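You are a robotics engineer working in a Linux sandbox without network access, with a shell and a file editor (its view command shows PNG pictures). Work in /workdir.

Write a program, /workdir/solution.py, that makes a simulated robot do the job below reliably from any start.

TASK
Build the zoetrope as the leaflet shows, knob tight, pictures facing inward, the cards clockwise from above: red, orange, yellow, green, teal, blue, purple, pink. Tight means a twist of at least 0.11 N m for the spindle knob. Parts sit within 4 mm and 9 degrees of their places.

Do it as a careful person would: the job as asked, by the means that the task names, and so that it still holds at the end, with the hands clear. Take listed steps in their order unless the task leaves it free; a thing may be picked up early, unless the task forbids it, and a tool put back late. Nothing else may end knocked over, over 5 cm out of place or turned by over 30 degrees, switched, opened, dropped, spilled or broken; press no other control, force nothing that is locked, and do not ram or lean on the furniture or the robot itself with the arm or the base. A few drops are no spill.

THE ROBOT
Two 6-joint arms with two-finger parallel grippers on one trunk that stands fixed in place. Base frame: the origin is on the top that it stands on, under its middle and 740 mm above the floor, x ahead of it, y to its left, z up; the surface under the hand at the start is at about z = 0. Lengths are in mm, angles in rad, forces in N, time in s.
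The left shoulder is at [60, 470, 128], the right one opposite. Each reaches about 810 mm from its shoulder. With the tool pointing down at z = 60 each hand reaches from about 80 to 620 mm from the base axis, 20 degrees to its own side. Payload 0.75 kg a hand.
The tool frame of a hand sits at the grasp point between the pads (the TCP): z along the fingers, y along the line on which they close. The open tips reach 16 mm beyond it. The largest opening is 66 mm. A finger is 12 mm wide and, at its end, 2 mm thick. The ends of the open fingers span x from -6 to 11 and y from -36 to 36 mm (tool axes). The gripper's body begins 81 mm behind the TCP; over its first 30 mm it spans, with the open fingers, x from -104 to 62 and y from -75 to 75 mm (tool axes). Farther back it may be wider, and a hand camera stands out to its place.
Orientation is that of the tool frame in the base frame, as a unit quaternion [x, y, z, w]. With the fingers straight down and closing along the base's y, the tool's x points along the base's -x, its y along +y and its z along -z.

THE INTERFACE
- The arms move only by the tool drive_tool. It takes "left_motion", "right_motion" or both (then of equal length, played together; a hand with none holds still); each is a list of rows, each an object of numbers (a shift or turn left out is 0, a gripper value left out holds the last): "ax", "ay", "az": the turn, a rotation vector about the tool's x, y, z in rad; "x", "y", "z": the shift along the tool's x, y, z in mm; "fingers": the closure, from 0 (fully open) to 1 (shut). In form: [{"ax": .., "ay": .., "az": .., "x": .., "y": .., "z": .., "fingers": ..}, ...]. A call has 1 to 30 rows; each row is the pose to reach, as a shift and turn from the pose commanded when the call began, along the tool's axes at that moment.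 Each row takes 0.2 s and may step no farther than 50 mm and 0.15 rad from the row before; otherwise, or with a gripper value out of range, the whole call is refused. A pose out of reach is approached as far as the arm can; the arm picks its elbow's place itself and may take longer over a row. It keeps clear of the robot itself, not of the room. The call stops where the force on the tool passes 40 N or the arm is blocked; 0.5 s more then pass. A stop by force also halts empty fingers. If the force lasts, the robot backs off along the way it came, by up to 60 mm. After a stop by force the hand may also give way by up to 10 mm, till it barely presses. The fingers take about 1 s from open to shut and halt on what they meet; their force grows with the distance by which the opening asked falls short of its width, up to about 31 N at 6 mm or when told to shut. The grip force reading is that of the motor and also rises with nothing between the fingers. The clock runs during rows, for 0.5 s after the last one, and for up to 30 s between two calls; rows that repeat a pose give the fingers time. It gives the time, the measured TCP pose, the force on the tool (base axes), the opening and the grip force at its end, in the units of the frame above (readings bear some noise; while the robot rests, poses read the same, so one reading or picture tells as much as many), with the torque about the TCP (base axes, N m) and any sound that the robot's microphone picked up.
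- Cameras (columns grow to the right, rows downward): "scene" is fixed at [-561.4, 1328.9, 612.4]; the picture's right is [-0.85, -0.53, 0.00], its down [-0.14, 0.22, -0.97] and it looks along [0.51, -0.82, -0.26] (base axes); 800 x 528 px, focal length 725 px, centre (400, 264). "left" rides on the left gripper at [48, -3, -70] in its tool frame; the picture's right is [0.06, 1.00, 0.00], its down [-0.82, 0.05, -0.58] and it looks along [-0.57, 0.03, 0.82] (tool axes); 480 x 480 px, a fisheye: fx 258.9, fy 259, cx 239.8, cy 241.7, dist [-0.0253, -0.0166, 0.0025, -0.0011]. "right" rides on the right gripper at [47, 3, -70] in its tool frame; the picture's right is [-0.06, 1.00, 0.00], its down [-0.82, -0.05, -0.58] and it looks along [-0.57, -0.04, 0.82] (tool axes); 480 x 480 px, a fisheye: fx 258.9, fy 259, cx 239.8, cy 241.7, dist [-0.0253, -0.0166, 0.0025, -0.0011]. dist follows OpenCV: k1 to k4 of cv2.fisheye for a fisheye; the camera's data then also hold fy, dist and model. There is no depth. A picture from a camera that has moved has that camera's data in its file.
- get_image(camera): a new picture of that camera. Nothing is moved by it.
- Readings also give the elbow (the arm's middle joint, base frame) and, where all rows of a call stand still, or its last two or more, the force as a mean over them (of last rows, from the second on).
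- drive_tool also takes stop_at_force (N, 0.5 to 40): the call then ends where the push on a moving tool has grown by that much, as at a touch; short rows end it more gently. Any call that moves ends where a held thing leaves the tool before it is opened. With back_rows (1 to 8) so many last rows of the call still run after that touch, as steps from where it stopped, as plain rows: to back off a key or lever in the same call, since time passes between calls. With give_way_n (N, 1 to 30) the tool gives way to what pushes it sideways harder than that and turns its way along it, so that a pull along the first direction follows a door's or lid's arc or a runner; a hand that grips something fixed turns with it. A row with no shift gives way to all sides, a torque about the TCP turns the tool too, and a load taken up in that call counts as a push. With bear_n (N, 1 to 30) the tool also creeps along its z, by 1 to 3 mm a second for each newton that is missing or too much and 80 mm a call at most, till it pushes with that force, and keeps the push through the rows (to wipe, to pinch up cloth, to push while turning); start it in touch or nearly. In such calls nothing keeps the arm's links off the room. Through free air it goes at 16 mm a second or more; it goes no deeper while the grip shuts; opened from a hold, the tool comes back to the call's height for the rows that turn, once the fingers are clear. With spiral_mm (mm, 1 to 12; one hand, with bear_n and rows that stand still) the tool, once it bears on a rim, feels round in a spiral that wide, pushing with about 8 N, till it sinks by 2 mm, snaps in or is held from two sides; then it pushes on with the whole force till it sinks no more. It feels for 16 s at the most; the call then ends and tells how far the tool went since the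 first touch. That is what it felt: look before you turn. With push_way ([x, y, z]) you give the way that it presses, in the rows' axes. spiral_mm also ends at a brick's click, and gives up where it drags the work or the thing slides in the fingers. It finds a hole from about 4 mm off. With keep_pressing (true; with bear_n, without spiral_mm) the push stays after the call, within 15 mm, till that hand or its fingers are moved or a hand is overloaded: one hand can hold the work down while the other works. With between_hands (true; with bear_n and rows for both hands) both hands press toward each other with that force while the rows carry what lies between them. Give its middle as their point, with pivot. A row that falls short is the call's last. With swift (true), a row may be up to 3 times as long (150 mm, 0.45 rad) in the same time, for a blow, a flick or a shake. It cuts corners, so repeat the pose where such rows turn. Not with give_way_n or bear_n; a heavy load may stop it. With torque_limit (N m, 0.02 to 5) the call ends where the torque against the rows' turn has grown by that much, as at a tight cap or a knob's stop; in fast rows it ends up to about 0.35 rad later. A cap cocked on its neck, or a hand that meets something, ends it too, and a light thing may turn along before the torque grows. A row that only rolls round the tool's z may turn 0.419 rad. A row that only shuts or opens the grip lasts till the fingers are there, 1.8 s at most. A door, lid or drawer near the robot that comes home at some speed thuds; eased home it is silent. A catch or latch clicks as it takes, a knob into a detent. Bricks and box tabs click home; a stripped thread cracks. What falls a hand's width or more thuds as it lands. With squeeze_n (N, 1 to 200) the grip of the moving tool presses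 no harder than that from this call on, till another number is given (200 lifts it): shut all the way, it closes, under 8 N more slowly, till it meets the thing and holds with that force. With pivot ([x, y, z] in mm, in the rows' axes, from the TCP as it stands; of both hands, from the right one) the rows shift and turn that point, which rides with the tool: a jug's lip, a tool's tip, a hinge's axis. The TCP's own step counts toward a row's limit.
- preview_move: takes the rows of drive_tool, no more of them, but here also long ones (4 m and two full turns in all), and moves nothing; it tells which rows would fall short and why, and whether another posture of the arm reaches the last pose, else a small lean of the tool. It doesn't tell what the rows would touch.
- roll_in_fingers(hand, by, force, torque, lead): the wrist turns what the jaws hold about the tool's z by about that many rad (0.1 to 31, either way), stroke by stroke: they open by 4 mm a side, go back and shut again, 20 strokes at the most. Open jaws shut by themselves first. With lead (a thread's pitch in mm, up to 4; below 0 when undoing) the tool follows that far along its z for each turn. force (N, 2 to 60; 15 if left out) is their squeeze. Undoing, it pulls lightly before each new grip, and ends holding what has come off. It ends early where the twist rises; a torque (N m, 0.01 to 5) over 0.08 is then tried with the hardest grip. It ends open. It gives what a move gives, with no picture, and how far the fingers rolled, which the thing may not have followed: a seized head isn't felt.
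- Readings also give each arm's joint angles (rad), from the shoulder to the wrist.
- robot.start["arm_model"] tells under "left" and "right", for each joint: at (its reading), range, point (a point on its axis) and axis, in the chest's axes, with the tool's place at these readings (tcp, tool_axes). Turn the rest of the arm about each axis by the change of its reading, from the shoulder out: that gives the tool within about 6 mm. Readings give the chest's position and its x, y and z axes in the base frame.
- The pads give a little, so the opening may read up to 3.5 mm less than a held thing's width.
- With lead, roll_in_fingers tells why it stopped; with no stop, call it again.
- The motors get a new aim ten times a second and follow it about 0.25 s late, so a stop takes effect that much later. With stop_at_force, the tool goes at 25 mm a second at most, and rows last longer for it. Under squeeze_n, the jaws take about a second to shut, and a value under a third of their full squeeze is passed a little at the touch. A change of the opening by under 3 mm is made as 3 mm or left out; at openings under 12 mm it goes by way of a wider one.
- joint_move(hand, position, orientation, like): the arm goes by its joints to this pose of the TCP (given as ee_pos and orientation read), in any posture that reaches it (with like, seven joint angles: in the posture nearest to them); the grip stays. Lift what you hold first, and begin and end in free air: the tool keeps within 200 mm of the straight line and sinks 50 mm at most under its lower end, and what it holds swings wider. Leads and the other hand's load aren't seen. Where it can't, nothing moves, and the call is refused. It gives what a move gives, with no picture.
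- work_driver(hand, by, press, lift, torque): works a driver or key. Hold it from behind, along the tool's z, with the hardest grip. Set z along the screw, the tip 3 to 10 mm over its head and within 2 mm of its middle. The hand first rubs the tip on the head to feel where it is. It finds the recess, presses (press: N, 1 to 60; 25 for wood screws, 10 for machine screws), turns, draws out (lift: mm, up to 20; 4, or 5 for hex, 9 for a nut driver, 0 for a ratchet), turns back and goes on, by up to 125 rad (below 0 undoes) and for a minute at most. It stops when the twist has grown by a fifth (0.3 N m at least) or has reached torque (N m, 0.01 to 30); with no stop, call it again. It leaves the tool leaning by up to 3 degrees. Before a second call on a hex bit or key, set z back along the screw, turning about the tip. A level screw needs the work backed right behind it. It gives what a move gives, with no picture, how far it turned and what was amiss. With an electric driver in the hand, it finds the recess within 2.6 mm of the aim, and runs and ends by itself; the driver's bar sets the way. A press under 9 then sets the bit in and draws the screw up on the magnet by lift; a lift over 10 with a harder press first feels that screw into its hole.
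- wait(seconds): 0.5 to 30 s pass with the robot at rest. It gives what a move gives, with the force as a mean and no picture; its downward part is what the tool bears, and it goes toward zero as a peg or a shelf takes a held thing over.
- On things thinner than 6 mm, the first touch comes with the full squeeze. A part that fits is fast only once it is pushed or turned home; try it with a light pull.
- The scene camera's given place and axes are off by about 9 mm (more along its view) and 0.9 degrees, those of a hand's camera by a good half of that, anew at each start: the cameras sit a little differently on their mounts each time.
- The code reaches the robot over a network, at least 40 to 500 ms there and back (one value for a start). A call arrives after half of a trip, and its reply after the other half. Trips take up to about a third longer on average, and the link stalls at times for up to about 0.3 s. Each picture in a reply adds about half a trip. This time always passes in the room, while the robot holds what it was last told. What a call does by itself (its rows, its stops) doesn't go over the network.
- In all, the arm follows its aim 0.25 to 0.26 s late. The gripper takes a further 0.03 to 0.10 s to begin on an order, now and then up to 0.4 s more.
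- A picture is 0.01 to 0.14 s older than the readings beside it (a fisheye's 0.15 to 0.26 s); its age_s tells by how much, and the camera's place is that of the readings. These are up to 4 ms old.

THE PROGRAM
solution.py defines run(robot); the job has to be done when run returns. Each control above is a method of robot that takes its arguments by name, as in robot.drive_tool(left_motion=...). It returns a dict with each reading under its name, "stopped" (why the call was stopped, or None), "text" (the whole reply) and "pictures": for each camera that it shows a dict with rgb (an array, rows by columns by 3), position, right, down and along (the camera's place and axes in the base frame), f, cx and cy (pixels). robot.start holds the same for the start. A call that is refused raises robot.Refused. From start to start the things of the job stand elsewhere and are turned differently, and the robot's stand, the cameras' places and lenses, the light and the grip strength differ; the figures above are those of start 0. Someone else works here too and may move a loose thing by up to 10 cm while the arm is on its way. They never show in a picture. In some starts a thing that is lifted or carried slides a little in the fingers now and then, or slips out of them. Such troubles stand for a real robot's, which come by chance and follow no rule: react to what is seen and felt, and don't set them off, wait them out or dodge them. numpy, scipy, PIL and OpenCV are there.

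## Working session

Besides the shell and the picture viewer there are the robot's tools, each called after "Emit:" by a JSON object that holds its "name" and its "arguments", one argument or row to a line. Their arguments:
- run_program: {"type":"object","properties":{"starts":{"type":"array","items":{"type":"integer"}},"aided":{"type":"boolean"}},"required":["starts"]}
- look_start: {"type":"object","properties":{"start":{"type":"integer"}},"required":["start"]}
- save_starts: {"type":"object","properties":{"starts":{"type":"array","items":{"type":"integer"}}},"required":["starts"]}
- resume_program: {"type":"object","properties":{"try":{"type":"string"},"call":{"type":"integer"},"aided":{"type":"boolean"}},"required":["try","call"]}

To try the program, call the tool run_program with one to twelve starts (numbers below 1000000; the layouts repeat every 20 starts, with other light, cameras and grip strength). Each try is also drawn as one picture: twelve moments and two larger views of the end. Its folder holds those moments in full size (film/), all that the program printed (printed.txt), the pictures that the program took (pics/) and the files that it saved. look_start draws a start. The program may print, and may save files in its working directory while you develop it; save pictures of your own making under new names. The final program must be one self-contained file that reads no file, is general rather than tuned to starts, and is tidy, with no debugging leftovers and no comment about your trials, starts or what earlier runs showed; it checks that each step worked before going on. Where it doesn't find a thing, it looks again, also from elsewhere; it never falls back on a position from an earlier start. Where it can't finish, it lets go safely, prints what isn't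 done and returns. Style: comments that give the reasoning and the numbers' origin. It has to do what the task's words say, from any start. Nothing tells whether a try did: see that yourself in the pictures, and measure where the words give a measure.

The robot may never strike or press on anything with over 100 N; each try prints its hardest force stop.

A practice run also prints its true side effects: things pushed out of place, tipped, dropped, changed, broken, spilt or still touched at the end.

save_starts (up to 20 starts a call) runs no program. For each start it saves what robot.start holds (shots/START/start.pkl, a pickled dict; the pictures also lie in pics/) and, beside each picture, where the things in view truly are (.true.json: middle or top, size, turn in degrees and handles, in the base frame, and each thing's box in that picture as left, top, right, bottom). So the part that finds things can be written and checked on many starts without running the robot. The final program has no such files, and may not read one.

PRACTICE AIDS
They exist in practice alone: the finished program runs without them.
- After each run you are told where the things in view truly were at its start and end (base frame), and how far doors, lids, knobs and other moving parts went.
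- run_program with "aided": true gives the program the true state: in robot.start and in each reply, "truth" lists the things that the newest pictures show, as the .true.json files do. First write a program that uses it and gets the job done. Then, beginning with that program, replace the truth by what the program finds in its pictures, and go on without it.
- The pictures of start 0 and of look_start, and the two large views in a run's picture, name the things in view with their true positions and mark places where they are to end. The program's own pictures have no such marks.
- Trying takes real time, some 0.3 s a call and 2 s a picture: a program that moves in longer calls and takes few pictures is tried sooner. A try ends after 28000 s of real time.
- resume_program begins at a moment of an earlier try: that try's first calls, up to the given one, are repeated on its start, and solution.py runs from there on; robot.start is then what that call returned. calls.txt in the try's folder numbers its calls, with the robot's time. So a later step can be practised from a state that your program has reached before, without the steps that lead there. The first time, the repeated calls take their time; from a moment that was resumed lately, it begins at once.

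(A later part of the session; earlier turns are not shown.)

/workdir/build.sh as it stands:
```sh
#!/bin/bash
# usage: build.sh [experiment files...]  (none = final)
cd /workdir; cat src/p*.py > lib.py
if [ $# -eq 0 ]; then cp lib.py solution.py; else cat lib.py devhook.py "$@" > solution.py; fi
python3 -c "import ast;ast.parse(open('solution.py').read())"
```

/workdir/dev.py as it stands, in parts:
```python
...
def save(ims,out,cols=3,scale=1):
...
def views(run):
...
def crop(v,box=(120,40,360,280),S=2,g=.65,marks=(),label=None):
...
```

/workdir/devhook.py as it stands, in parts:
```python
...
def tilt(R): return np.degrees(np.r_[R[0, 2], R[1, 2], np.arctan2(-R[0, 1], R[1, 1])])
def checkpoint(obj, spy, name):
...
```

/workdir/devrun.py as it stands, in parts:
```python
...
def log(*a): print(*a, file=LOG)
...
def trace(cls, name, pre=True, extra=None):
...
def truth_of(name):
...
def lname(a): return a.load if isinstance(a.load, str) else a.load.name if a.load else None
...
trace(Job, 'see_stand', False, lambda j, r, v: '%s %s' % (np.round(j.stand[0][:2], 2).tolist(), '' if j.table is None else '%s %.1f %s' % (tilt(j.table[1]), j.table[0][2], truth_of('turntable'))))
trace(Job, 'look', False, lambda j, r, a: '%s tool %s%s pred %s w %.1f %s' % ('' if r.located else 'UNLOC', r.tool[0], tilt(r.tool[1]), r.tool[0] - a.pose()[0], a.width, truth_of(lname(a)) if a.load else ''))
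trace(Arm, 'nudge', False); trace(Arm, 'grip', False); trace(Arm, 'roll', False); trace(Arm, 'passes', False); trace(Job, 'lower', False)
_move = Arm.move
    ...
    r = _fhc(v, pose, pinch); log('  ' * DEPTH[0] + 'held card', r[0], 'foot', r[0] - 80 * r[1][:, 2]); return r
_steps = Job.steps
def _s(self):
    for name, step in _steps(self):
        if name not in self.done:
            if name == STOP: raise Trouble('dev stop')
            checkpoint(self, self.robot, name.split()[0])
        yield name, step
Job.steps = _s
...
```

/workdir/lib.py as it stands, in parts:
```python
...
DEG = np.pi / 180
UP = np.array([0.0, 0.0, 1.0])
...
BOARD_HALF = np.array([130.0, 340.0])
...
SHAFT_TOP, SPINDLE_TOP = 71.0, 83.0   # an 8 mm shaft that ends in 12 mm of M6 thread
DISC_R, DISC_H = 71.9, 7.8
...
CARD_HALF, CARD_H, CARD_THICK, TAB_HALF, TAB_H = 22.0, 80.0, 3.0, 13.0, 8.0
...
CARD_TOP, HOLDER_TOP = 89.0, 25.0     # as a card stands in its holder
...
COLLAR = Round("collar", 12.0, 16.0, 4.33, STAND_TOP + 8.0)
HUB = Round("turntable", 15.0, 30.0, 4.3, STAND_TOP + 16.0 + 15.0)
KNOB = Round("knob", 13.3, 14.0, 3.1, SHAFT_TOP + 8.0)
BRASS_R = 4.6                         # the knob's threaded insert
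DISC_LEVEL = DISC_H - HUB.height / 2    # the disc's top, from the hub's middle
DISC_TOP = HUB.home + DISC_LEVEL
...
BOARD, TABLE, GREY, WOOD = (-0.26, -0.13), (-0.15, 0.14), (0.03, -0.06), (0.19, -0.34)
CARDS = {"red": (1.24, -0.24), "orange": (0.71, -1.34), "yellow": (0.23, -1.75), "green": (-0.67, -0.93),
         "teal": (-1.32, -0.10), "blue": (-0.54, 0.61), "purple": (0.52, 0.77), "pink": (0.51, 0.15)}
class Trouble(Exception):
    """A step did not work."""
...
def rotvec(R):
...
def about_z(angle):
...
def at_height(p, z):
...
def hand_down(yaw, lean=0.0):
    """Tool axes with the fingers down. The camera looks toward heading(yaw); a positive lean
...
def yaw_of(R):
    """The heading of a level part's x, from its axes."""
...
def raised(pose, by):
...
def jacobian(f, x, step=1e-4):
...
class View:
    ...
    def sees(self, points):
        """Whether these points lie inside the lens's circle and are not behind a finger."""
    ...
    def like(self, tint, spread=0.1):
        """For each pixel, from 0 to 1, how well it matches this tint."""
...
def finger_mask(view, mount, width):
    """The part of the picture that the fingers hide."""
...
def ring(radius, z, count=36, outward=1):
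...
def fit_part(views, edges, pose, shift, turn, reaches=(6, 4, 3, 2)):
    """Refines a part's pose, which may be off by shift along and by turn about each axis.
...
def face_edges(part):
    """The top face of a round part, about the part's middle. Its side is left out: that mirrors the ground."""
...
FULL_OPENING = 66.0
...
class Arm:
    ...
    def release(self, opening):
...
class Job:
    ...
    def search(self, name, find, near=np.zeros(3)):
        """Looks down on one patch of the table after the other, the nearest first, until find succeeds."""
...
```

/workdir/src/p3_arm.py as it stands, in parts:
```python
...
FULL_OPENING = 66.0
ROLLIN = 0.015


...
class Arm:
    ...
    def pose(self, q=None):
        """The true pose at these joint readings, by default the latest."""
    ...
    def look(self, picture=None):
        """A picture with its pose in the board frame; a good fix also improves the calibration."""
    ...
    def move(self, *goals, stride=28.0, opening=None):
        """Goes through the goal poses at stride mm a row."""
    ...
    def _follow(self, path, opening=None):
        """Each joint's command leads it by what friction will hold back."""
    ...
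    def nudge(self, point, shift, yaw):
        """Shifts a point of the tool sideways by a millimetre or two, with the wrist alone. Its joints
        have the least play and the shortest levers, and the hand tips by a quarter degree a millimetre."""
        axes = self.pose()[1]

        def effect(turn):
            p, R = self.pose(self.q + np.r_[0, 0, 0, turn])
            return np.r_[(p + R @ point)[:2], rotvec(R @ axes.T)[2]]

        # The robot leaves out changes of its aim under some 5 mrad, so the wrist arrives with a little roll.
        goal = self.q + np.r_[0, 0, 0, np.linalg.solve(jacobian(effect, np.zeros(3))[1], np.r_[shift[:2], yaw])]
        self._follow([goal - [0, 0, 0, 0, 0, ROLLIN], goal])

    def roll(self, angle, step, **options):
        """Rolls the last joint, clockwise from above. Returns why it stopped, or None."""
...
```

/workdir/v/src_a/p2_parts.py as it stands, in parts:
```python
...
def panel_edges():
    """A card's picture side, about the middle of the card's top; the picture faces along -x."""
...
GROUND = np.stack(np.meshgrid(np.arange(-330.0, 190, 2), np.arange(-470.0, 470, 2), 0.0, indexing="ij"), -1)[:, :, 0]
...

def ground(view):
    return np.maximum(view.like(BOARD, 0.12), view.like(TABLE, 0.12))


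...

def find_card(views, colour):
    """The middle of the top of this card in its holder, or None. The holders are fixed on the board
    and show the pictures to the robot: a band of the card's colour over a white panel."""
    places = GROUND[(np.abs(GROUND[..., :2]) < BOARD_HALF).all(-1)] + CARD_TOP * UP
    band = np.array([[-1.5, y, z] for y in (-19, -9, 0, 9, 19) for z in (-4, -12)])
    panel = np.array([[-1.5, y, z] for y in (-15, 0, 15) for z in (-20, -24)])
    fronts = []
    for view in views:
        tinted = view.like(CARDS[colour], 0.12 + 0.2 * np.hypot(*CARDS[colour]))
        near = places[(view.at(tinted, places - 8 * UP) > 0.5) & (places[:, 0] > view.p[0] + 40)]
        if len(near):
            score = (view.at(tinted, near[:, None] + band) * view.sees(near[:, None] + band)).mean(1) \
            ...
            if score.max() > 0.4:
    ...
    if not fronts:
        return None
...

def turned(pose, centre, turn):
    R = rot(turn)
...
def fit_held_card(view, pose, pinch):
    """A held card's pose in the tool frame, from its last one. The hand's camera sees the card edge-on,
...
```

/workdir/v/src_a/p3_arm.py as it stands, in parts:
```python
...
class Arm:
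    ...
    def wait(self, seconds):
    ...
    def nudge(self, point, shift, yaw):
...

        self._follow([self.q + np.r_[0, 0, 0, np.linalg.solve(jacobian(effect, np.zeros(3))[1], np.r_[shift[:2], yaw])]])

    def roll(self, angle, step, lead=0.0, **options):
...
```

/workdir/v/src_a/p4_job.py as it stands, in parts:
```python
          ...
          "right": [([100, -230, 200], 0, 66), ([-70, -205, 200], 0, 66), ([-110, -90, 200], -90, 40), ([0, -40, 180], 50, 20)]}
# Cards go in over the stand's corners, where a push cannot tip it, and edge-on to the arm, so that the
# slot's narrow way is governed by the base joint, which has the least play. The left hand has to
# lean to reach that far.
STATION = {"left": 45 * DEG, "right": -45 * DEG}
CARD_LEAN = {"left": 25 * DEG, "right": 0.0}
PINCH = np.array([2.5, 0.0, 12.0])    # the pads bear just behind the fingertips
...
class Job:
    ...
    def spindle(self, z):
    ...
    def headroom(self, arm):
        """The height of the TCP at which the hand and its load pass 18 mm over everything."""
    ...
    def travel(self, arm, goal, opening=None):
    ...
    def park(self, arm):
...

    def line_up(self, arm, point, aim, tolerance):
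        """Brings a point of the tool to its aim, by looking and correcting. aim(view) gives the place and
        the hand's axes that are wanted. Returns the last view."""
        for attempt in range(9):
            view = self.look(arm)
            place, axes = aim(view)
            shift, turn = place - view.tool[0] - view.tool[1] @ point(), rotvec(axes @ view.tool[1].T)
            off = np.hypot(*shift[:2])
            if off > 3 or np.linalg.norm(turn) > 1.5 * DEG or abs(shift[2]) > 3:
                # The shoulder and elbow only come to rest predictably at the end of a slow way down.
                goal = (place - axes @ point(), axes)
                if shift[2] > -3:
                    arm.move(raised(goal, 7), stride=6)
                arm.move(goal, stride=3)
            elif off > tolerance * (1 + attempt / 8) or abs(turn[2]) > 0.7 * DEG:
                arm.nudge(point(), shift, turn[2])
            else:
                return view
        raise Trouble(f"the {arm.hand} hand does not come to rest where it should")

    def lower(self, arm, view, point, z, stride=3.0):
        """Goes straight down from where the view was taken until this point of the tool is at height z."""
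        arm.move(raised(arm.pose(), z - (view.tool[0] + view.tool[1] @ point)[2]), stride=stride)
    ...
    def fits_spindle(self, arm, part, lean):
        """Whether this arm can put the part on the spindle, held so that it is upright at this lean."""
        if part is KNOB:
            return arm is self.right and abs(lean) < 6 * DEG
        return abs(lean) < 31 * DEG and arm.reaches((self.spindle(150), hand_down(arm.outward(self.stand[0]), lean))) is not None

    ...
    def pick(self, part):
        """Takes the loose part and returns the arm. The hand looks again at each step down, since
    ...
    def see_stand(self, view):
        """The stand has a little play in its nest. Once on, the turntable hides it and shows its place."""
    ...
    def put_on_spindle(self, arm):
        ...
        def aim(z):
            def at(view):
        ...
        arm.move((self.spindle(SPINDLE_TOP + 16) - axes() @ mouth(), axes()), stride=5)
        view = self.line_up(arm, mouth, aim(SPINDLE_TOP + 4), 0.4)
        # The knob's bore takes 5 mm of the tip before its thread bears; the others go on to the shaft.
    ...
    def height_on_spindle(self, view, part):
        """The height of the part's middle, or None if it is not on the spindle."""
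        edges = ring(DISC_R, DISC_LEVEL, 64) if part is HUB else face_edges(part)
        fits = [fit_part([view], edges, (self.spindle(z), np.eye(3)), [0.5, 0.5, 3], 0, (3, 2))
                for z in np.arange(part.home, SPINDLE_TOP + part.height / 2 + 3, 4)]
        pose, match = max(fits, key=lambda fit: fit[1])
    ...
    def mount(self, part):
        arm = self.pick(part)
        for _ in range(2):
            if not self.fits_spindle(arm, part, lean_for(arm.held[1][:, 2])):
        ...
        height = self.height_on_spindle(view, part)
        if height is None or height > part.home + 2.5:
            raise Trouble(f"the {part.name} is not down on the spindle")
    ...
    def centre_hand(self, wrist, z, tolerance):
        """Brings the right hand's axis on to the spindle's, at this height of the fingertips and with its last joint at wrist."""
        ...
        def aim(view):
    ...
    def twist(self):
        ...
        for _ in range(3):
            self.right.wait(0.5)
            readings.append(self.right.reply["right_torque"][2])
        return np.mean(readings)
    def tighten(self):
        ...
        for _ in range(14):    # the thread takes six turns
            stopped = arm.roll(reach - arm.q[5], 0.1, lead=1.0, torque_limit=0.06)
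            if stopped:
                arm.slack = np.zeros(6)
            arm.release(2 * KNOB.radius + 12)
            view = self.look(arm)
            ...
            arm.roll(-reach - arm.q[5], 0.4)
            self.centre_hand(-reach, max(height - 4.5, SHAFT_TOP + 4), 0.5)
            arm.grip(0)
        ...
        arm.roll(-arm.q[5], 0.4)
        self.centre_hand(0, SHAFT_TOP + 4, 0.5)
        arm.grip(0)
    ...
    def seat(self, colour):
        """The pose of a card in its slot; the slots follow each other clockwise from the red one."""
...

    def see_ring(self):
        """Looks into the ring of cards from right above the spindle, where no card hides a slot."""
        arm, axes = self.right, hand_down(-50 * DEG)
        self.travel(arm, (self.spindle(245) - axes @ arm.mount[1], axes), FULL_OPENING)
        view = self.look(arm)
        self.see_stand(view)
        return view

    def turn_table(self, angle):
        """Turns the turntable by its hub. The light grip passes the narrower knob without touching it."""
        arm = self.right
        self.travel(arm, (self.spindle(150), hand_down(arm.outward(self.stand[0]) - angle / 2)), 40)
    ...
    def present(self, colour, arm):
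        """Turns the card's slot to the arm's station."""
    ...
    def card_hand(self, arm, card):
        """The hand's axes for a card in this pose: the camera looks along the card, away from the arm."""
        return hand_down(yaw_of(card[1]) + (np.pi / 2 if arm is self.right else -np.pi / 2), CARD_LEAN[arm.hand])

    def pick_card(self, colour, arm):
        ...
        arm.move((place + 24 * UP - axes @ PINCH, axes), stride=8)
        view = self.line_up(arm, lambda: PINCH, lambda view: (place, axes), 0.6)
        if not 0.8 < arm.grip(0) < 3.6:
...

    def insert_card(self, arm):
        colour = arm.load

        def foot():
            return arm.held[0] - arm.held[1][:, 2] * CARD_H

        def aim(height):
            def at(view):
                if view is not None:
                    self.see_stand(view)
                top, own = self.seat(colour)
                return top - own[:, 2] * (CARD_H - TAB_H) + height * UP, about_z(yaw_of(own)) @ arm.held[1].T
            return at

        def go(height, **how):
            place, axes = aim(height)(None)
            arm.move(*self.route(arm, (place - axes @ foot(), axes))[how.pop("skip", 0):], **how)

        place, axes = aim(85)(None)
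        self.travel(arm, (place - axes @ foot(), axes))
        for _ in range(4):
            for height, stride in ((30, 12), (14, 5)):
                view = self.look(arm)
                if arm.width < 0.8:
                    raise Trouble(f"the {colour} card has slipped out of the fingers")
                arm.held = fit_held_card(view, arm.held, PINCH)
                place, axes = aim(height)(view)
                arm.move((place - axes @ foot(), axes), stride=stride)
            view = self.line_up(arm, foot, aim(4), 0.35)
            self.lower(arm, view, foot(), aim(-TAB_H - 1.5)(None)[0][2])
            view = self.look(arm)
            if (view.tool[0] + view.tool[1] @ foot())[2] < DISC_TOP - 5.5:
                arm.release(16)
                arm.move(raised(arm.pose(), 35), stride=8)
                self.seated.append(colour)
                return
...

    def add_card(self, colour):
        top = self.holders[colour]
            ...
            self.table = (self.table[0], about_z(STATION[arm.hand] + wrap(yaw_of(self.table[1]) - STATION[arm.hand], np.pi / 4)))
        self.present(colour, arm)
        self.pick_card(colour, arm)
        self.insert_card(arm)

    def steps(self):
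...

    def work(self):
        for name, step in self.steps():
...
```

```bash
cd /workdir && python3 - <<'E'
s=open('src/p3_arm.py').read()
s=s.replace("\nROLLIN = 0.015","")
s=s.replace("""        # The robot leaves out changes of its aim under some 5 mrad, so the wrist arrives with a little roll.
        goal = self.q + np.r_[0, 0, 0, np.linalg.solve(jacobian(effect, np.zeros(3))[1], np.r_[shift[:2], yaw])]
        self._follow([goal - [0, 0, 0, 0, 0, ROLLIN], goal])
""","""        self._follow([self.q + np.r_[0, 0, 0, np.linalg.solve(jacobian(effect, np.zeros(3))[1], np.r_[shift[:2], yaw])]])
""")
open('src/p3_arm.py','w').write(s)
s=open('src/p4_job.py').read()
a=s.index('    def line_up('); b=s.index('    def lower(')
s=s[:a]+'''    def line_up(self, arm, point, aim, tolerance):
        """Brings a point of the tool to its aim, by looking and correcting. aim(view) gives the place and
        the hand's axes that are wanted; tolerance holds along the tool's x and y. Returns the last view."""
        for attempt in range(12):
            view = self.look(arm)
            place, axes = aim(view)
            shift, turn = place - view.tool[0] - view.tool[1] @ point(), rotvec(axes @ view.tool[1].T)
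            off = at_height(shift, 0) @ axes[:, :2]
            if np.linalg.norm(off) > 3.5 or np.linalg.norm(turn) > 1.5 * DEG or abs(shift[2]) > 2.7:
                # The shoulder and elbow only come to rest predictably at the end of a slow way down.
                goal = (place - axes @ point(), axes)
                if shift[2] > -2.7:
                    arm.move(raised(goal, 7), stride=6)
                arm.move(goal, stride=3)
            # A correction is itself some 0.6 mm off, so the demand eases with each one.
            elif np.linalg.norm(off / tolerance) > 1 + attempt / 8 or abs(turn[2]) > DEG:
                arm.nudge(point(), shift, turn[2])
            else:
                return view
        raise Trouble(f"the {arm.hand} hand does not come to rest where it should")

'''+s[b:]
s=s.replace("aim(SPINDLE_TOP + 4), 0.4)","aim(SPINDLE_TOP + 4), 0.55)")
s=s.replace("""        edges = ring(DISC_R, DISC_LEVEL, 64) if part is HUB else face_edges(part)
        fits = [fit_part([view], edges, (self.spindle(z), np.eye(3)), [0.5, 0.5, 3], 0, (3, 2))
                for z in np.arange(part.home, SPINDLE_TOP + part.height / 2 + 3, 4)]""","""        edges = {COLLAR: ring(COLLAR.radius, COLLAR.height / 2), HUB: ring(DISC_R, DISC_LEVEL, 64),
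                 KNOB: ring(BRASS_R, KNOB.height / 2, 24, -1)}[part]    # the knob is as dark as the shaded disc
        fits = [fit_part([view], edges, (self.spindle(z), np.eye(3)), [0.3, 0.3, 3], 0, (3, 2))
                for z in np.arange(part.home, SPINDLE_TOP + part.height / 2 + 3, 2)]""")
s=s.replace("height > part.home + 2.5:","height > part.home + (6 if part is COLLAR else 2):")
s=s.replace("arm.roll(reach - arm.q[5], 0.1, lead=1.0, torque_limit=0.06)\n            if stopped:\n                arm.slack = np.zeros(6)\n","arm.roll(reach - arm.q[5], 0.1, torque_limit=0.06)\n")
s=s.replace("max(height - 4.5, SHAFT_TOP + 4), 0.5)","max(height - 4.5, SHAFT_TOP + 4), 0.7)").replace("self.centre_hand(0, SHAFT_TOP + 4, 0.5)","self.centre_hand(0, SHAFT_TOP + 4, 0.7)")
s=s.replace("            self.right.wait(0.5)\n            readings.append(self.right.reply[\"right_torque\"][2])","            readings.append(self.robot.wait(seconds=0.5)[\"right_torque\"][2])")
s=s.replace("lambda view: (place, axes), 0.6)","lambda view: (place, axes), np.array([1.2, 0.7]))")
s=s.replace("aim(4), 0.35)","aim(4), np.array([1.1, 0.45]))")
a=s.index('        def go(height'); b=s.index('        place, axes = aim(85)')
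s=s[:a]+s[b:]
s=s.replace("""        if part is KNOB:
            return
        # The stand""","""        if part is KNOB:
            return arm.move(raised(arm.pose(), -1.5), stride=3)    # some 1 N, for the thread to take
        # The stand""")
open('src/p4_job.py','w').write(s)
s=open('devrun.py').read()
s=s.replace("trace(Arm, 'nudge', False); ","")
s=s.replace("trace(Job, 'look', False, lambda j, r, a: '%s tool %s%s pred %s w %.1f %s' % ('' if r.located else 'UNLOC', r.tool[0], tilt(r.tool[1]), r.tool[0] - a.pose()[0], a.width, truth_of(lname(a)) if a.load else ''))",
"trace(Job, 'look', False, lambda j, r, a: '%s %s%s %s w%.1f %s' % ('' if r.located else 'UNLOC', r.tool[0], tilt(r.tool[1]), 'PRED %s' % (r.tool[0] - a.pose()[0]) if np.abs(r.tool[0] - a.pose()[0]).max() > .7 else '', a.width, truth_of(lname(a)) if a.load else ''))")
open('devrun.py','w').write(s)
E
cat > lg.sh <<'E'
#!/bin/bash
# lg.sh run from-pattern [to-pattern] : compact view of a log
awk -v a="$2" -v b="$3" '($0~a){p=1} (b!="" && p && $0~b && !($0~a)){exit} p' /workdir/runs/$1/log.txt | sed -E 's/-> None//; s/ +/ /g; s/\[ /[/g; s/ \]/]/g; s/-0\. /0 /g; s/\. / /g; s/\.\]/]/g; s/ (right|left) -> / /; s/^ //' | cut -c1-190
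E
chmod +x lg.sh; ./build.sh devrun.py
```

```text
(no output)
```

Emit:
{"name": "run_program", "arguments": {
  "starts": [3,5],
  "aided": true
}}

```text
start 3: the program ran to its end; ended at 884 s after 656 calls; force stops 0; side effects: zoe purple is still touched; picture: runs/021_start3/film.png
truly, at the start (base frame, mm): bearing collar middle [149.0, -152.0, 8.0], turned 46.0 degrees; slotted turntable middle [296.0, 233.0, 22.0], turned 17.0 degrees; red picture card middle [433.0, 161.0, 49.0], turned -90.0 degrees; orange picture card middle [348.0, -199.0, 49.0], turned -90.0 degrees; yellow picture card middle [433.0, -184.0, 49.0], turned -90.0 degrees; green picture card middle [433.0, 91.0, 49.0], turned -90.0 degrees; teal picture card middle [348.0, -284.0, 49.0], turned -90.0 degrees; blue picture card middle [433.0, -324.0, 49.0], turned -90.0 degrees; purple picture card middle [433.0, 231.0, 49.0], turned -90.0 degrees; pink picture card middle [433.0, -254.0, 49.0], turned -90.0 degrees; spindle knob middle [381.0, -384.0, 14.0], turned -20.0 degrees; spindle stand middle [358.0, -49.0, 45.0], turned -90.0 degrees; zoetrope kit board middle [348.0, -49.0, 13.0], turned -90.0 degrees; zoetrope leaflet middle [619.0, 75.0, 133.0], turned -96.0 degrees
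truly, at the end (base frame, mm): slotted turntable middle [357.0, -49.0, 56.0], turned -91.0 degrees; red picture card middle [401.0, -93.0, 81.0], turned -136.0 degrees; orange picture card middle [357.0, -111.0, 81.0], turned 179.0 degrees; yellow picture card middle [313.0, -93.0, 81.0], turned 134.0 degrees; green picture card middle [296.0, -49.0, 81.0], turned 89.0 degrees; teal picture card middle [314.0, -5.0, 81.0], turned 44.0 degrees; blue picture card middle [358.0, 13.0, 81.0], turned -1.0 degrees; purple picture card middle [263.0, 324.0, 180.0], turned -20.0 degrees; pink picture card middle [433.0, -254.0, 49.0], turned -90.0 degrees; spindle knob middle [357.0, -49.0, 79.0], turned 44.0 degrees; spindle stand middle [357.0, -49.0, 45.0], turned -90.0 degrees; zoetrope kit board middle [348.0, -49.0, 13.0], turned -90.0 degrees; zoetrope leaflet middle [619.0, 75.0, 133.0], turned -96.0 degrees
Not finished: the left arm does not reach [ 55.  42. 146.]

start 5: the program ran to its end; ended at 1259 s after 734 calls; force stops 0; side effects: none; picture: runs/021_start5/film.png
truly, at the start (base frame, mm): bearing collar middle [162.0, -183.0, 8.0], turned -127.0 degrees; slotted turntable middle [261.0, 179.0, 22.0], turned 140.0 degrees; red picture card middle [433.0, 161.0, 49.0], turned -90.0 degrees; orange picture card middle [348.0, -199.0, 49.0], turned -90.0 degrees; yellow picture card middle [433.0, -184.0, 49.0], turned -90.0 degrees; green picture card middle [433.0, 91.0, 49.0], turned -90.0 degrees; teal picture card middle [348.0, -284.0, 49.0], turned -90.0 degrees; blue picture card middle [433.0, -324.0, 49.0], turned -90.0 degrees; purple picture card middle [433.0, 231.0, 49.0], turned -90.0 degrees; pink picture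 card middle [433.0, -254.0, 49.0], turned -90.0 degrees; spindle knob middle [273.0, -118.0, 14.0], turned 104.0 degrees; spindle stand middle [358.0, -49.0, 45.0], turned -90.0 degrees; zoetrope kit board middle [348.0, -49.0, 13.0], turned -90.0 degrees; zoetrope leaflet middle [608.0, 8.0, 133.0], turned -88.0 degrees
truly, at the end (base frame, mm): slotted turntable middle [358.0, -49.0, 56.0], turned 4.0 degrees; red picture card middle [362.0, -111.0, 81.0], turned -176.0 degrees; orange picture card middle [317.0, -96.0, 81.0], turned 138.0 degrees; yellow picture card middle [296.0, -53.0, 81.0], turned 94.0 degrees; green picture card middle [311.0, -8.0, 81.0], turned 49.0 degrees; teal picture card middle [354.0, 13.0, 81.0], turned 4.0 degrees; blue picture card middle [399.0, -2.0, 81.0], turned -42.0 degrees; purple picture card middle [423.0, -44.0, 81.0], turned -86.0 degrees; pink picture card middle [403.0, -89.0, 81.0], turned -131.0 degrees; spindle knob middle [358.0, -49.0, 79.0], turned 109.0 degrees; spindle stand middle [358.0, -49.0, 45.0], turned -90.0 degrees; zoetrope kit board middle [348.0, -49.0, 13.0], turned -90.0 degrees
```

View /workdir/runs/021_start5/film.png

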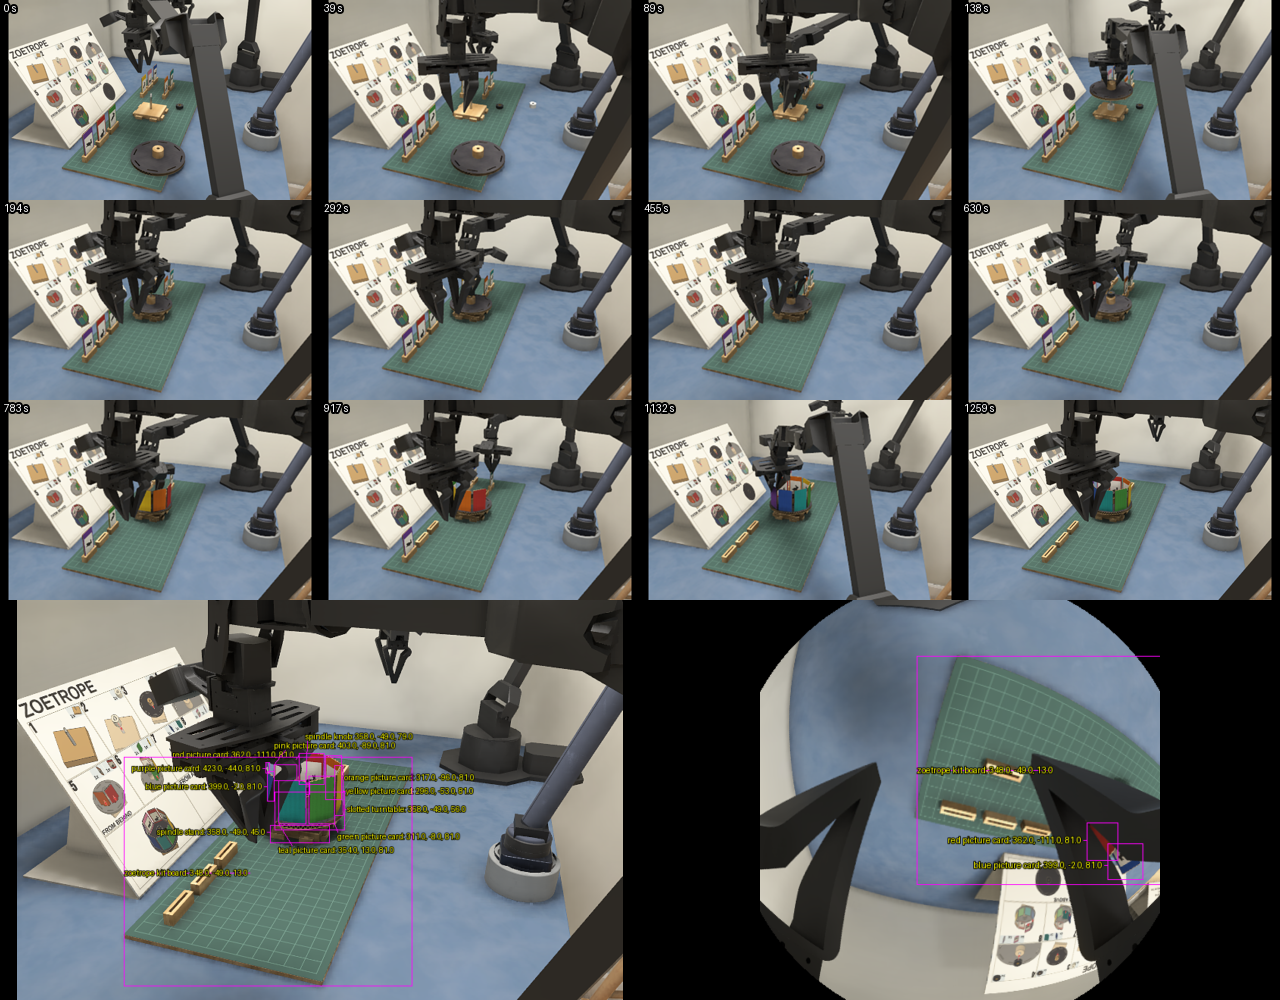

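```bash
cd /workdir; for r in 021_start3 021_start5; do grep -E "CHECKPOINT|TROUBLE|END" runs/$r/log.txt | awk '{printf "%s %s %s | ", $2,$4,int($6)}'; echo; grep -E "twist|torque grew|height_on" runs/$r/log.txt | sed -E 's/ +/ /g; s/.*twist -> /tw /; s/height_on_spindle v[0-9]+ //; s/T:\[[^]]* ([0-9]+)\.\].*/T\1/; s/stopped in row ([0-9]+).*/STOP\1/' | tr '\n' ';'; echo; done; ./lg.sh 021_start3 "CHECKPOINT purple"
```

```text
survey 0 0 | collar 23 32 | room 62 80 | turntable 62 80 | knob 117 139 | red 271 377 | orange 303 418 | yellow 356 490 | green 421 568 | teal 478 648 | blue 544 730 | purple 606 806 | TROUBLE left 0 | TROUBLE left 0 | ['survey', 'room 0 | 
 collar -> 32.810 T33; turntable -> 55.768 T56; knob -> 85.096 T85; knob -> 84.565 T84; knob -> 83.376 T83; knob -> 82.823 T82; knob -> 82.254 T81; knob -> 80.626 T80; knob -> 80.229 T80; [238 drive_tool 344s] STOP9; roll 5.195 0.100 -> STOP9; knob -> 79.599 T79;tw 0.030 ;tw 0.133 ;tw 0.170 ;tw 0.170 ;tw 0.190 ;tw 0.190 ;
survey 0 0 | collar 23 39 | room 56 95 | turntable 56 95 | knob 94 154 | red 293 516 | orange 331 574 | yellow 387 669 | green 439 755 | teal 490 849 | blue 550 947 | purple 602 1033 | pink 659 1134 | ['survey', 'room 0 | 
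 collar -> 35.131 T33; turntable -> 55.880 T56; knob -> 85.064 T85; knob -> 83.414 T84; knob -> 82.387 T83; knob -> 82.780 T82; knob -> 80.883 T81; knob -> 80.112 T80; knob -> 79.484 T80; [241 drive_tool 448s] STOP6; roll 5.242 0.100 -> STOP6; knob -> 79.313 T79;tw 0.010 ;tw 0.077 ;tw 0.140 ;tw 0.150 ;tw 0.163 ;tw 0.165 ;tw 0.175 ;tw 0.195 ;tw 0.180 ;
CHECKPOINT purple call 606 t 806.9
add_card purple [call 606 t 807]
turn_table 2.355 [call 606 t 807]
move right ([9.4 -0.7 150] R[0 0 -13.2]) err [0.2 -1.2 -1.3]
line_up right 1.500 [call 607 t 810]
look v164 [9.9 -1.9 148.1][0 -0.2 -13.3] w39.9 
see_stand v164 [9.71, -0.43] [0.3 0 179.4] 56.0 T:[9 0 56] y135 t0
move right ([9.7 -0.4 133.6] R[0 0 -13.2]) 3 err [0.2 -1.3 -0.1]
look v165 [9.7 -2.1 133][0 -0.2 -13.3] w39.9 
see_stand v165 [9.67, -0.44] [0.3 -0.3 179.6] 56.0 T:[9 0 56] y135 t0
look v166 [9.8 -0.8 133.3][-0.1 0.2 -13.3] w39.9 
see_stand v166 [9.67, -0.43] [0.4 -0.3 179.5] 56.0 T:[9 0 56] y135 t0
line_up -> v166 
line_up right 0.700 [call 615 t 816]
look v167 [9.8 -0.8 133.2][-0.1 0.2 -13.3] w39.9 
see_stand v167 [9.67, -0.41] [0.3 -0.3 179.5] 56.0 T:[9 0 56] y135 t0
move right ([9.7 -0.4 79.3] R[0 0 -13.2]) 3 err [0.2 -1.6 -0.8]
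look v168 [9.8 -2 78.5][0 -0.2 -13.2] w39.9 
see_stand v168 [9.61, -0.32] [0.4 -0.3 179.5] 56.0 T:[9 0 56] y135 t0
look v169 [9 -1.4 78.1][-0.2 0 -13.1] w39.9 
see_stand v169 [9.59, -0.27] [0.5 -0.3 179.5] 56.0 T:[9 0 56] y135 t0
look v170 [9.7 -1.2 78.1][0 0.1 -13.4] w39.9 
see_stand v170 [9.59, -0.3] [0.5 -0.3 179.5] 56.0 T:[9 0 56] y135 t0
line_up -> v170 
grip 0 6 -> 28.500 
roll -2.355 0.080 
grip 40 -> 39.500 
move right ([9.3 -0.9 148.5] R[0.1 0.2 121.3]) 10 err [0 -0.6 -2.9]
see_ring [call 630 t 840]
move right ([40.9 -40 169.4] R[0 0 -50]) err [-1.2 -1.7 -2.5]
look v171 [39.8 -41.5 167.6][-0.2 -0.4 -50.1] w65.7 
see_stand v171 [9.73, -0.54] [-0.1 -0.1 -45.4] 56.1 T:[9 0 56] y-91 t0
see_ring -> v171 
pick_card purple left [call 634 t 848]
move right ([-70 -320 215] R[0 0 20]) err [0.5 -0.1 0.6]
move left ([84 282.6 141.9] R[0 -24.2 -90]) err [-0.8 0.5 0.8]
look v172 [82.5 284.4 141.9][0.4 -23.8 -90] w19.8 
move left ([84 282.6 110.9] R[0 -24.2 -90]) 8 err [-0.9 0.7 0.2]
line_up left [1.2 0.7] [call 639 t 860]
look v173 [82.4 284.1 110.1][-0.1 -23.7 -90.2] w19.8 
move left ([84 282.6 86.9] R[0 -24.2 -90]) 3 err [-1.4 1 -0.6]
look v174 [82.5 283.8 85.9][-0.1 -23.6 -90.1] w19.8 
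look v175 [83.8 282.2 86.3][0.5 -24 -90.2] w19.8 
line_up -> v175 
grip 0 -> 1.900 
move left ([83.7 282.6 111.7] R[0.5 -23.7 -90.2]) 5 err [-0.3 0.4 0.7]
insert_card left [call 649 t 870]
move left ([52.3 44.7 211.3] R[16.9 -17.1 -45.4]) err [-3.4 -0.3 9.2]
look v176 [49.1 45.5 219.3][17.1 -17.3 -45.3] w1.9 T:[51 43 182] y-45 t1
held card [-2.5 0 -0.7] foot [28.8 -0.2 72.9]
see_stand v176 [9.61, -0.62] [0 0 -45.3] 56.0 T:[9 0 56] y-91 t0
move left ([52.2 44.5 157.1] R[15.9 -15.8 -45.3]) 12 err [-2.6 -0.7 1]
look v177 [49.3 44.4 157.4][16.2 -15.6 -45.3] w1.9 T:[50 44 120] y-45 t1
held card [1.9 -0.3 2.6] foot [10 2.1 82.2]
see_stand v177 [9.52, -0.77] [0 0 -45.2] 56.0 T:[9 0 56] y-91 t0
insert_card TROUBLE the left arm does not reach [55 42 146]
add_card TROUBLE the left arm does not reach [55 42 146]
move left ([-70 370 215] R[0 0 -20]) err [-1 -1.2 -0.7]
END ['survey', 'collar', 'room for the turntable', 'turntable', 'knob', 'red card', 'orange card', 'yellow card', 'green card', 'teal card', 'blue card'] 656 883.5 176
```

```bash
cd /workdir && cat > t23.py <<'E'
import sys,re
for r in sys.argv[1:]:
    L=open(f'runs/{r}/log.txt').read().split('CHECKPOINT ')
    for b in L:
        if 'insert_card' not in b: continue
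        name=b.split()[0]; ins=b[b.index('insert_card'):]; out=[]; last=''
        for l in ins.split('\n'):
            l=re.sub(r' +',' ',l).replace('[ ','[').replace(' ]',']')
            if 'look' in l: last=l; v=re.search(r'v\d+',l).group(); t=re.search(r' t(\d+)',l)
            if 'held card' in l: out.append('%s %s t%s'%(v,l[l.index('foot')+5:],t and t.group(1)))
            if 'line_up ->' in l: out.append('|'+v)
        print(r[-2:],name,'; '.join(out),'END',last[last.index('T:'):] if 'T:' in last else '')
E
python3 t23.py 021_start3 021_start5; cat > t20.py <<'E'
from dev import *
from lib import *
V=views('021_start3')
import re
ids=[int(x) for x in re.findall(r'look \w+ -> v(\d+)[^\n]*\n *held card',open('runs/021_start3/log.txt').read())]
ids=ids[:2]+ids[6:8]+ids[-4:]
save([crop(V[i],(140,20,340,330),2) for i in ids],'v/a.png',4)
E
python3 t20.py
```

```text
t3 red v71 [28.7 -0.1 75.4] t1; v72 [29.5 0.3 75.1] t2; |v75 END T:[50. 48. 82.] y-41 t0
t3 orange v86 [3.8 -0.1 78.9] t1; v87 [2.7 0.7 78.9] t0; |v90 END T:[55. -41. 79.] y-133 t1
t3 yellow v103 [4.2 0.2 78.3] t1; v104 [2.2 -0.5 78.3] t1; |v109 END T:[55. -42. 80.] y-134 t0
t3 green v121 [27.6 -0.2 74.8] t1; v122 [27.7 0.4 75.1] t2; |v125 END T:[52. 44. 82.] y-44 t1
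t3 teal v140 [2.5 0. 80.3] t1; v141 [2.1 -0.3 80.3] t1; |v144 END T:[54. -44. 80.] y-133 t0
t3 blue v155 [3.7 0.9 79.] t1; v156 [1.1 0.1 79.5] t2; |v162 END T:[52. -45. 80.] y-135 t0
t3 purple v176 [28.8 -0.2 72.9] t1; v177 [10. 2.1 82.2] t1 END T:[50. 44. 120.] y-45 t1
t5 red v75 [27.6 -0.1 74.4] t1; v76 [28.8 0.3 73.7] t2; |v79 END T:[51. 47. 81.] y-42 t1
t5 orange v91 [2.7 -1. 80.1] t0; v92 [2.6 -1. 80.1] t1; |v95 END T:[56. -42. 80.] y-135 t1
t5 yellow v106 [3.1 -0.7 79.8] t0; v107 [3.1 -0.4 79.8] t0; |v110 END T:[55. -43. 81.] y-135 t0
t5 green v121 [27.9 -0.2 74.4] t1; v122 [27.9 0.3 74.4] t2; |v124 END T:[56. 42. 83.] y-46 t2
t5 teal v137 [3.3 -0.3 80.5] t0; v138 [3.4 -0.1 80.5] t0; |v141 END T:[55. -43. 81.] y-135 t1
t5 blue v153 [3.3 -0.5 80.8] t0; v154 [3.4 -0.1 81.] t0; |v156 END T:[55. -42. 80.] y-135 t1
t5 purple v169 [29.7 -0.3 72.8] t1; v170 [29.7 0.2 73.1] t0; |v172 END T:[52. 46. 82.] y-43 t1
t5 pink v184 [2.1 -0.5 81.6] t0; v185 [16.3 1.8 78.2] t0; |v188; v190 [2.2 -0.4 81.3] t13; v191 [1.9 -0.7 81.6] t0; |v193 END 
```

View /workdir/v/a.png

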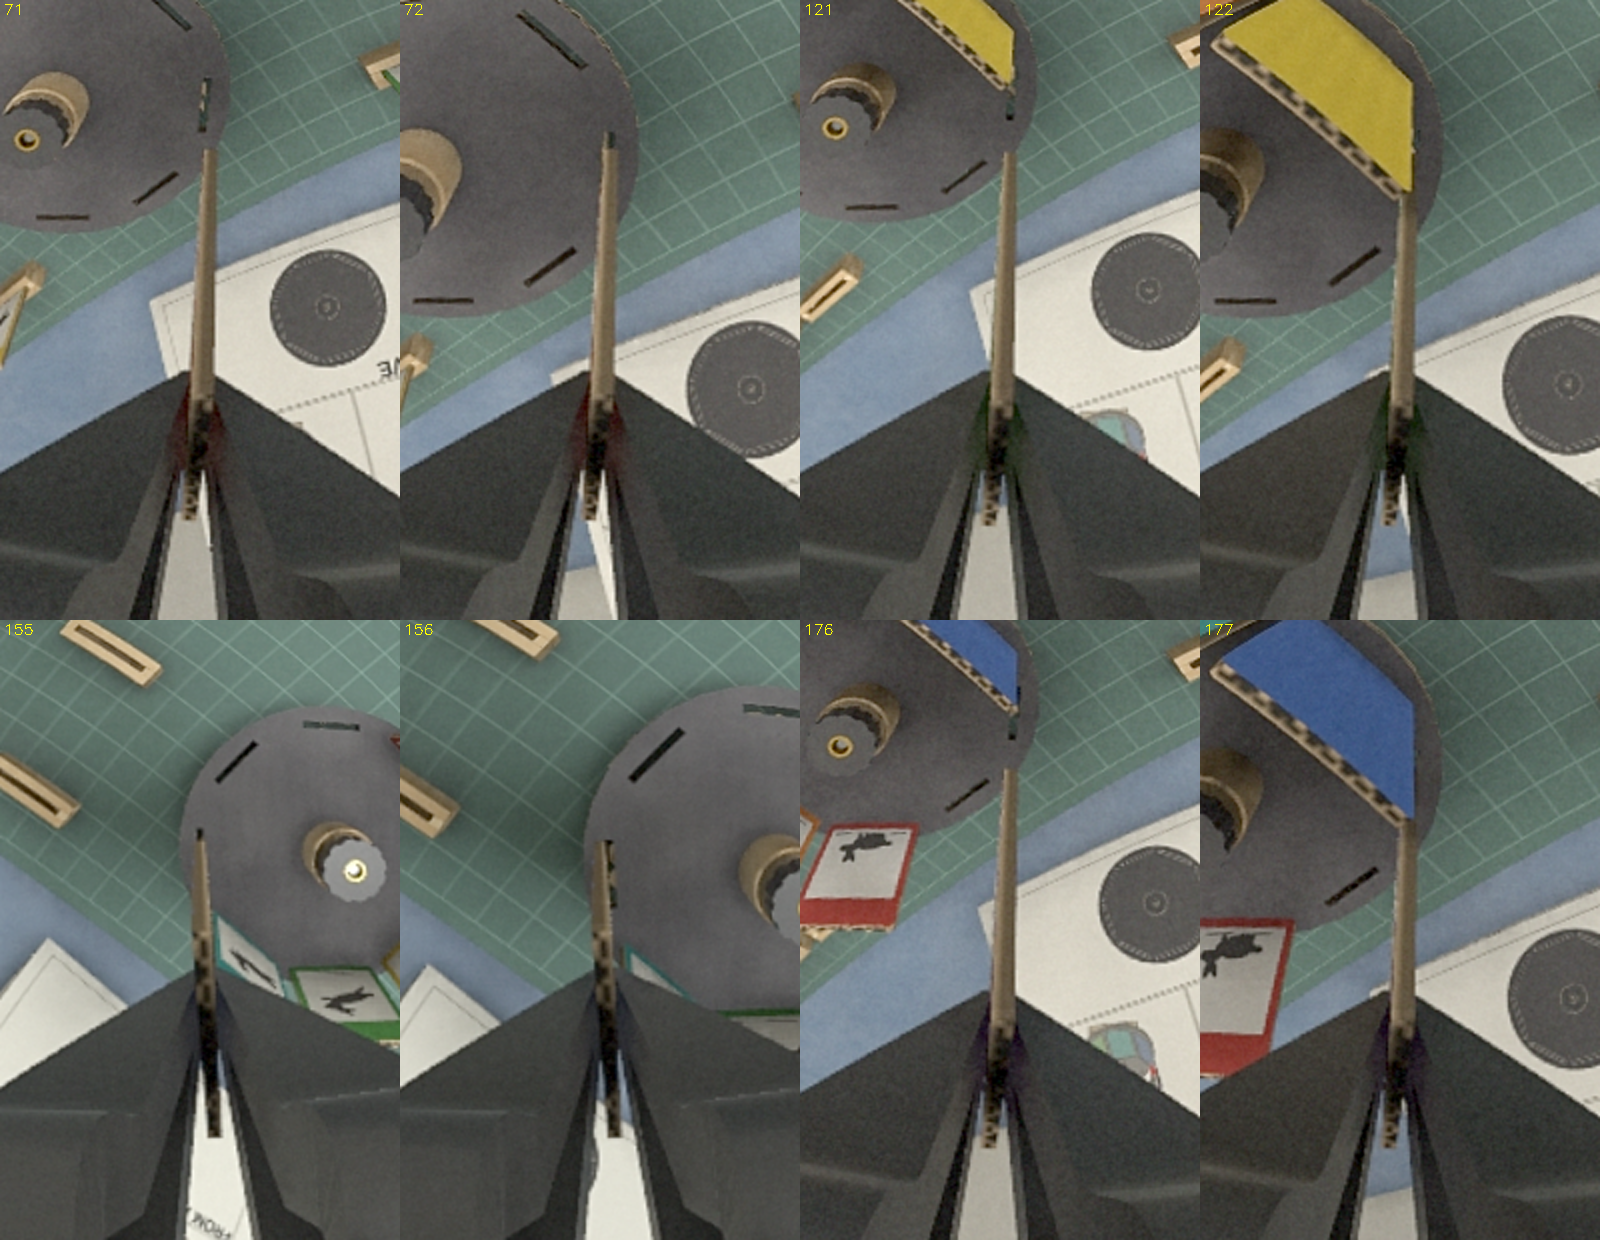

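```bash
cd /workdir && python3 - <<'E'
s=open('src/p4_job.py').read()
s=s.replace("""# Cards go in over the stand's corners, where a push cannot tip it, and edge-on to the arm, so that the
# slot's narrow way is governed by the base joint, which has the least play. The left hand has to
# lean to reach that far.
""","""# Cards go in over the stand's corners, where a push cannot tip it, and edge-on to the arm, so that the
# slot's narrow way is governed by the base joint, which has the least play. The hands lean to reach that far.
""")
s=s.replace("""CARD_LEAN = {"left": 25 * DEG, "right": 0.0}""","CARD_LEAN = 25 * DEG").replace("CARD_LEAN[arm.hand]","CARD_LEAN")
a=s.index('    def see_ring('); b=s.index('    def turn_table(')
s=s[:a]+'''    def see_ring(self):
        """Looks into the ring from right above the spindle, where no card hides another or a slot.
        Returns the colours that stand in their slots, all the way down and with the picture inward."""
        arm, axes = self.right, hand_down(-50 * DEG, -12 * DEG)
        self.travel(arm, (self.spindle(265) - axes @ arm.mount[1], axes), FULL_OPENING)
        view = self.look(arm)
        self.see_stand(view)
        view.hidden = finger_mask(view, arm.mount, arm.width)
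        return [colour for colour in CARDS if stands_there(view, colour, self.seat(colour))]

'''+s[b:]
a=s.index('    def insert_card('); b=s.index('    def add_card(')
s=s[:a]+'''    def insert_card(self, arm):
        colour = arm.load

        def foot():
            return arm.held[0] - arm.held[1][:, 2] * CARD_H

        def over_slot(height, outside=0.0):
            top, own = self.seat(colour)
            return top + own @ [outside, 0, TAB_H - CARD_H] + height * UP, about_z(yaw_of(own)) @ arm.held[1].T

        def hand_at(place, axes):
            return place - axes @ foot(), axes

        def aim(view):
            self.see_stand(view)
            return over_slot(4)

        # The card is measured just outside the ring, where nothing wooden lies behind its edge.
        self.travel(arm, hand_at(*over_slot(30, 16)))
        view = self.look(arm)
        if arm.width < 0.8:
            raise Trouble(f"the {colour} card has slipped out of the fingers")
        arm.held = fit_held_card(view, arm.held, PINCH)
        self.see_stand(view)
        arm.move(hand_at(*over_slot(25, 3)), hand_at(*over_slot(14)), stride=5)
        view = self.line_up(arm, foot, aim, np.array([1.1, 0.45]))
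        self.lower(arm, view, foot(), over_slot(-TAB_H - 1.5)[0][2])
        view = self.look(arm)
        if (view.tool[0] + view.tool[1] @ foot())[2] > DISC_TOP - 5.5:
            raise Trouble(f"the {colour} card has missed its slot")
        arm.release(16)
        arm.move(raised(arm.pose(), 35), stride=8)
        self.seated.append(colour)

'''+s[b:]
s=s.replace("""        self.present(colour, arm)
        self.pick_card(colour, arm)
        self.insert_card(arm)
""","""        if arm.load is None:
            self.present(colour, arm)
            self.pick_card(colour, arm)
        self.insert_card(arm)
""")
s=s.replace("""        arm = self.pick(part)
        for _ in range(2):""","""        arm = self.left if self.left.load is part else self.right if self.right.load is part else self.pick(part)
        for _ in range(2):""")
a=s.index('    def work(')
s=s[:a]+'''    def recover(self):
        """Takes the hands straight up out of whatever went wrong."""
        for arm in (self.left, self.right):
            if arm.load is not None and arm.width < 0.8:
                arm.release(40)
            if arm.pose()[0][2] < self.headroom(arm) - 5:
                arm.move(raised(arm.pose(), 30), stride=6)

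    def work(self):
        for name, step in self.steps():
            for attempt in range(4):
                try:
                    if name not in self.done:
                        step()
                        self.done.append(name)
                except Trouble:
                    if attempt == 3:
                        raise
                    self.recover()
        self.see_ring()


def run(robot):
    job = Job(robot)
    try:
        job.work()
    except Trouble as trouble:
        print("Not finished:", trouble)
    job.park(job.left)
    job.park(job.right)
'''
open('src/p4_job.py','w').write(s)
s=open('src/p2_parts.py').read()
a=s.index('def find_card('); b=s.index('def turned(')
s=s[:a]+'''def card_front(view, colour, tops, axes):
    """How well the picture side of this card shows with its top at each of these places, from 0 to 1:
    a band of the card's colour over a white panel."""
    band = tops[:, None] + np.array([[-1.5, y, z] for y in (-19, -9, 0, 9, 19) for z in (-4, -12)]) @ axes.T
    panel = tops[:, None] + np.array([[-1.5, y, z] for y in (-15, 0, 15) for z in (-20, -24)]) @ axes.T
    return (view.at(coloured(view, colour), band) * view.sees(band)).mean(1) * view.at(view.like(GREY, 0.2), panel).mean(1)


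def find_card(views, colour):
    """The middle of the top of this card in its holder, or None. The holders are fixed on the board
    and show the pictures to the robot."""
    places = GROUND[(np.abs(GROUND[..., :2]) < BOARD_HALF).all(-1)] + CARD_TOP * UP
    fronts = []
    for view in views:
        near = places[(view.at(coloured(view, colour), places - 8 * UP) > 0.5) & (places[:, 0] > view.p[0] + 40)]
        if len(near):
            score = card_front(view, colour, near, np.eye(3))
            if score.max() > 0.4:
                fronts.append((score.max(), near[score.argmax()], view))
    if not fronts:
        return None
    place = max(fronts, key=lambda front: front[0])[1]
    views = [view for _, p, view in fronts if np.linalg.norm(p - place) < 10]
    pose, share = fit_part(views, panel_edges(), (place, np.eye(3)), [3, 3, 0], 0, (3, 2, 2))
    return pose[0] if share > 0.5 else None


def stands_there(view, colour, pose):
    """Whether this card shows its picture side in this pose, and no more than 3 mm higher."""
    if card_front(view, colour, pose[0][None], pose[1])[0] < 0.3:
        return False
    return fit_part([view], panel_edges(), pose, [0.4, 0.4, 3], 0, (3, 2))[0][0][2] < pose[0][2] + 3


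'''+s[b:]
s=s.replace('''def ground(view):''','''def coloured(view, colour):
    return view.like(CARDS[colour], 0.12 + 0.2 * np.hypot(*CARDS[colour]))


def ground(view):''')
open('src/p2_parts.py','w').write(s)
s=open('devrun.py').read()
s=s.replace("            checkpoint(self, self.robot, name.split()[0])\n","            checkpoint(self, self.robot, name.split()[0]); log('KNOB', truth_of('knob'))\n")
s=s.replace("_steps = Job.steps","""_st = stands_there
def stands_there(v, c, pose):
    r = _st(v, c, pose); sc = card_front(v, c, pose[0][None], pose[1])[0]
    if c in JOB[0].seated or sc > .1: log('  ring', c, r, '%.2f' % sc, '%.1f' % (fit_part([v], panel_edges(), pose, [0.4, 0.4, 3], 0, (3, 2))[0][0][2] - pose[0][2]))
    return r
_steps = Job.steps""")
open('devrun.py','w').write(s)
E
./build.sh devrun.py
```

```text
(no output)
```

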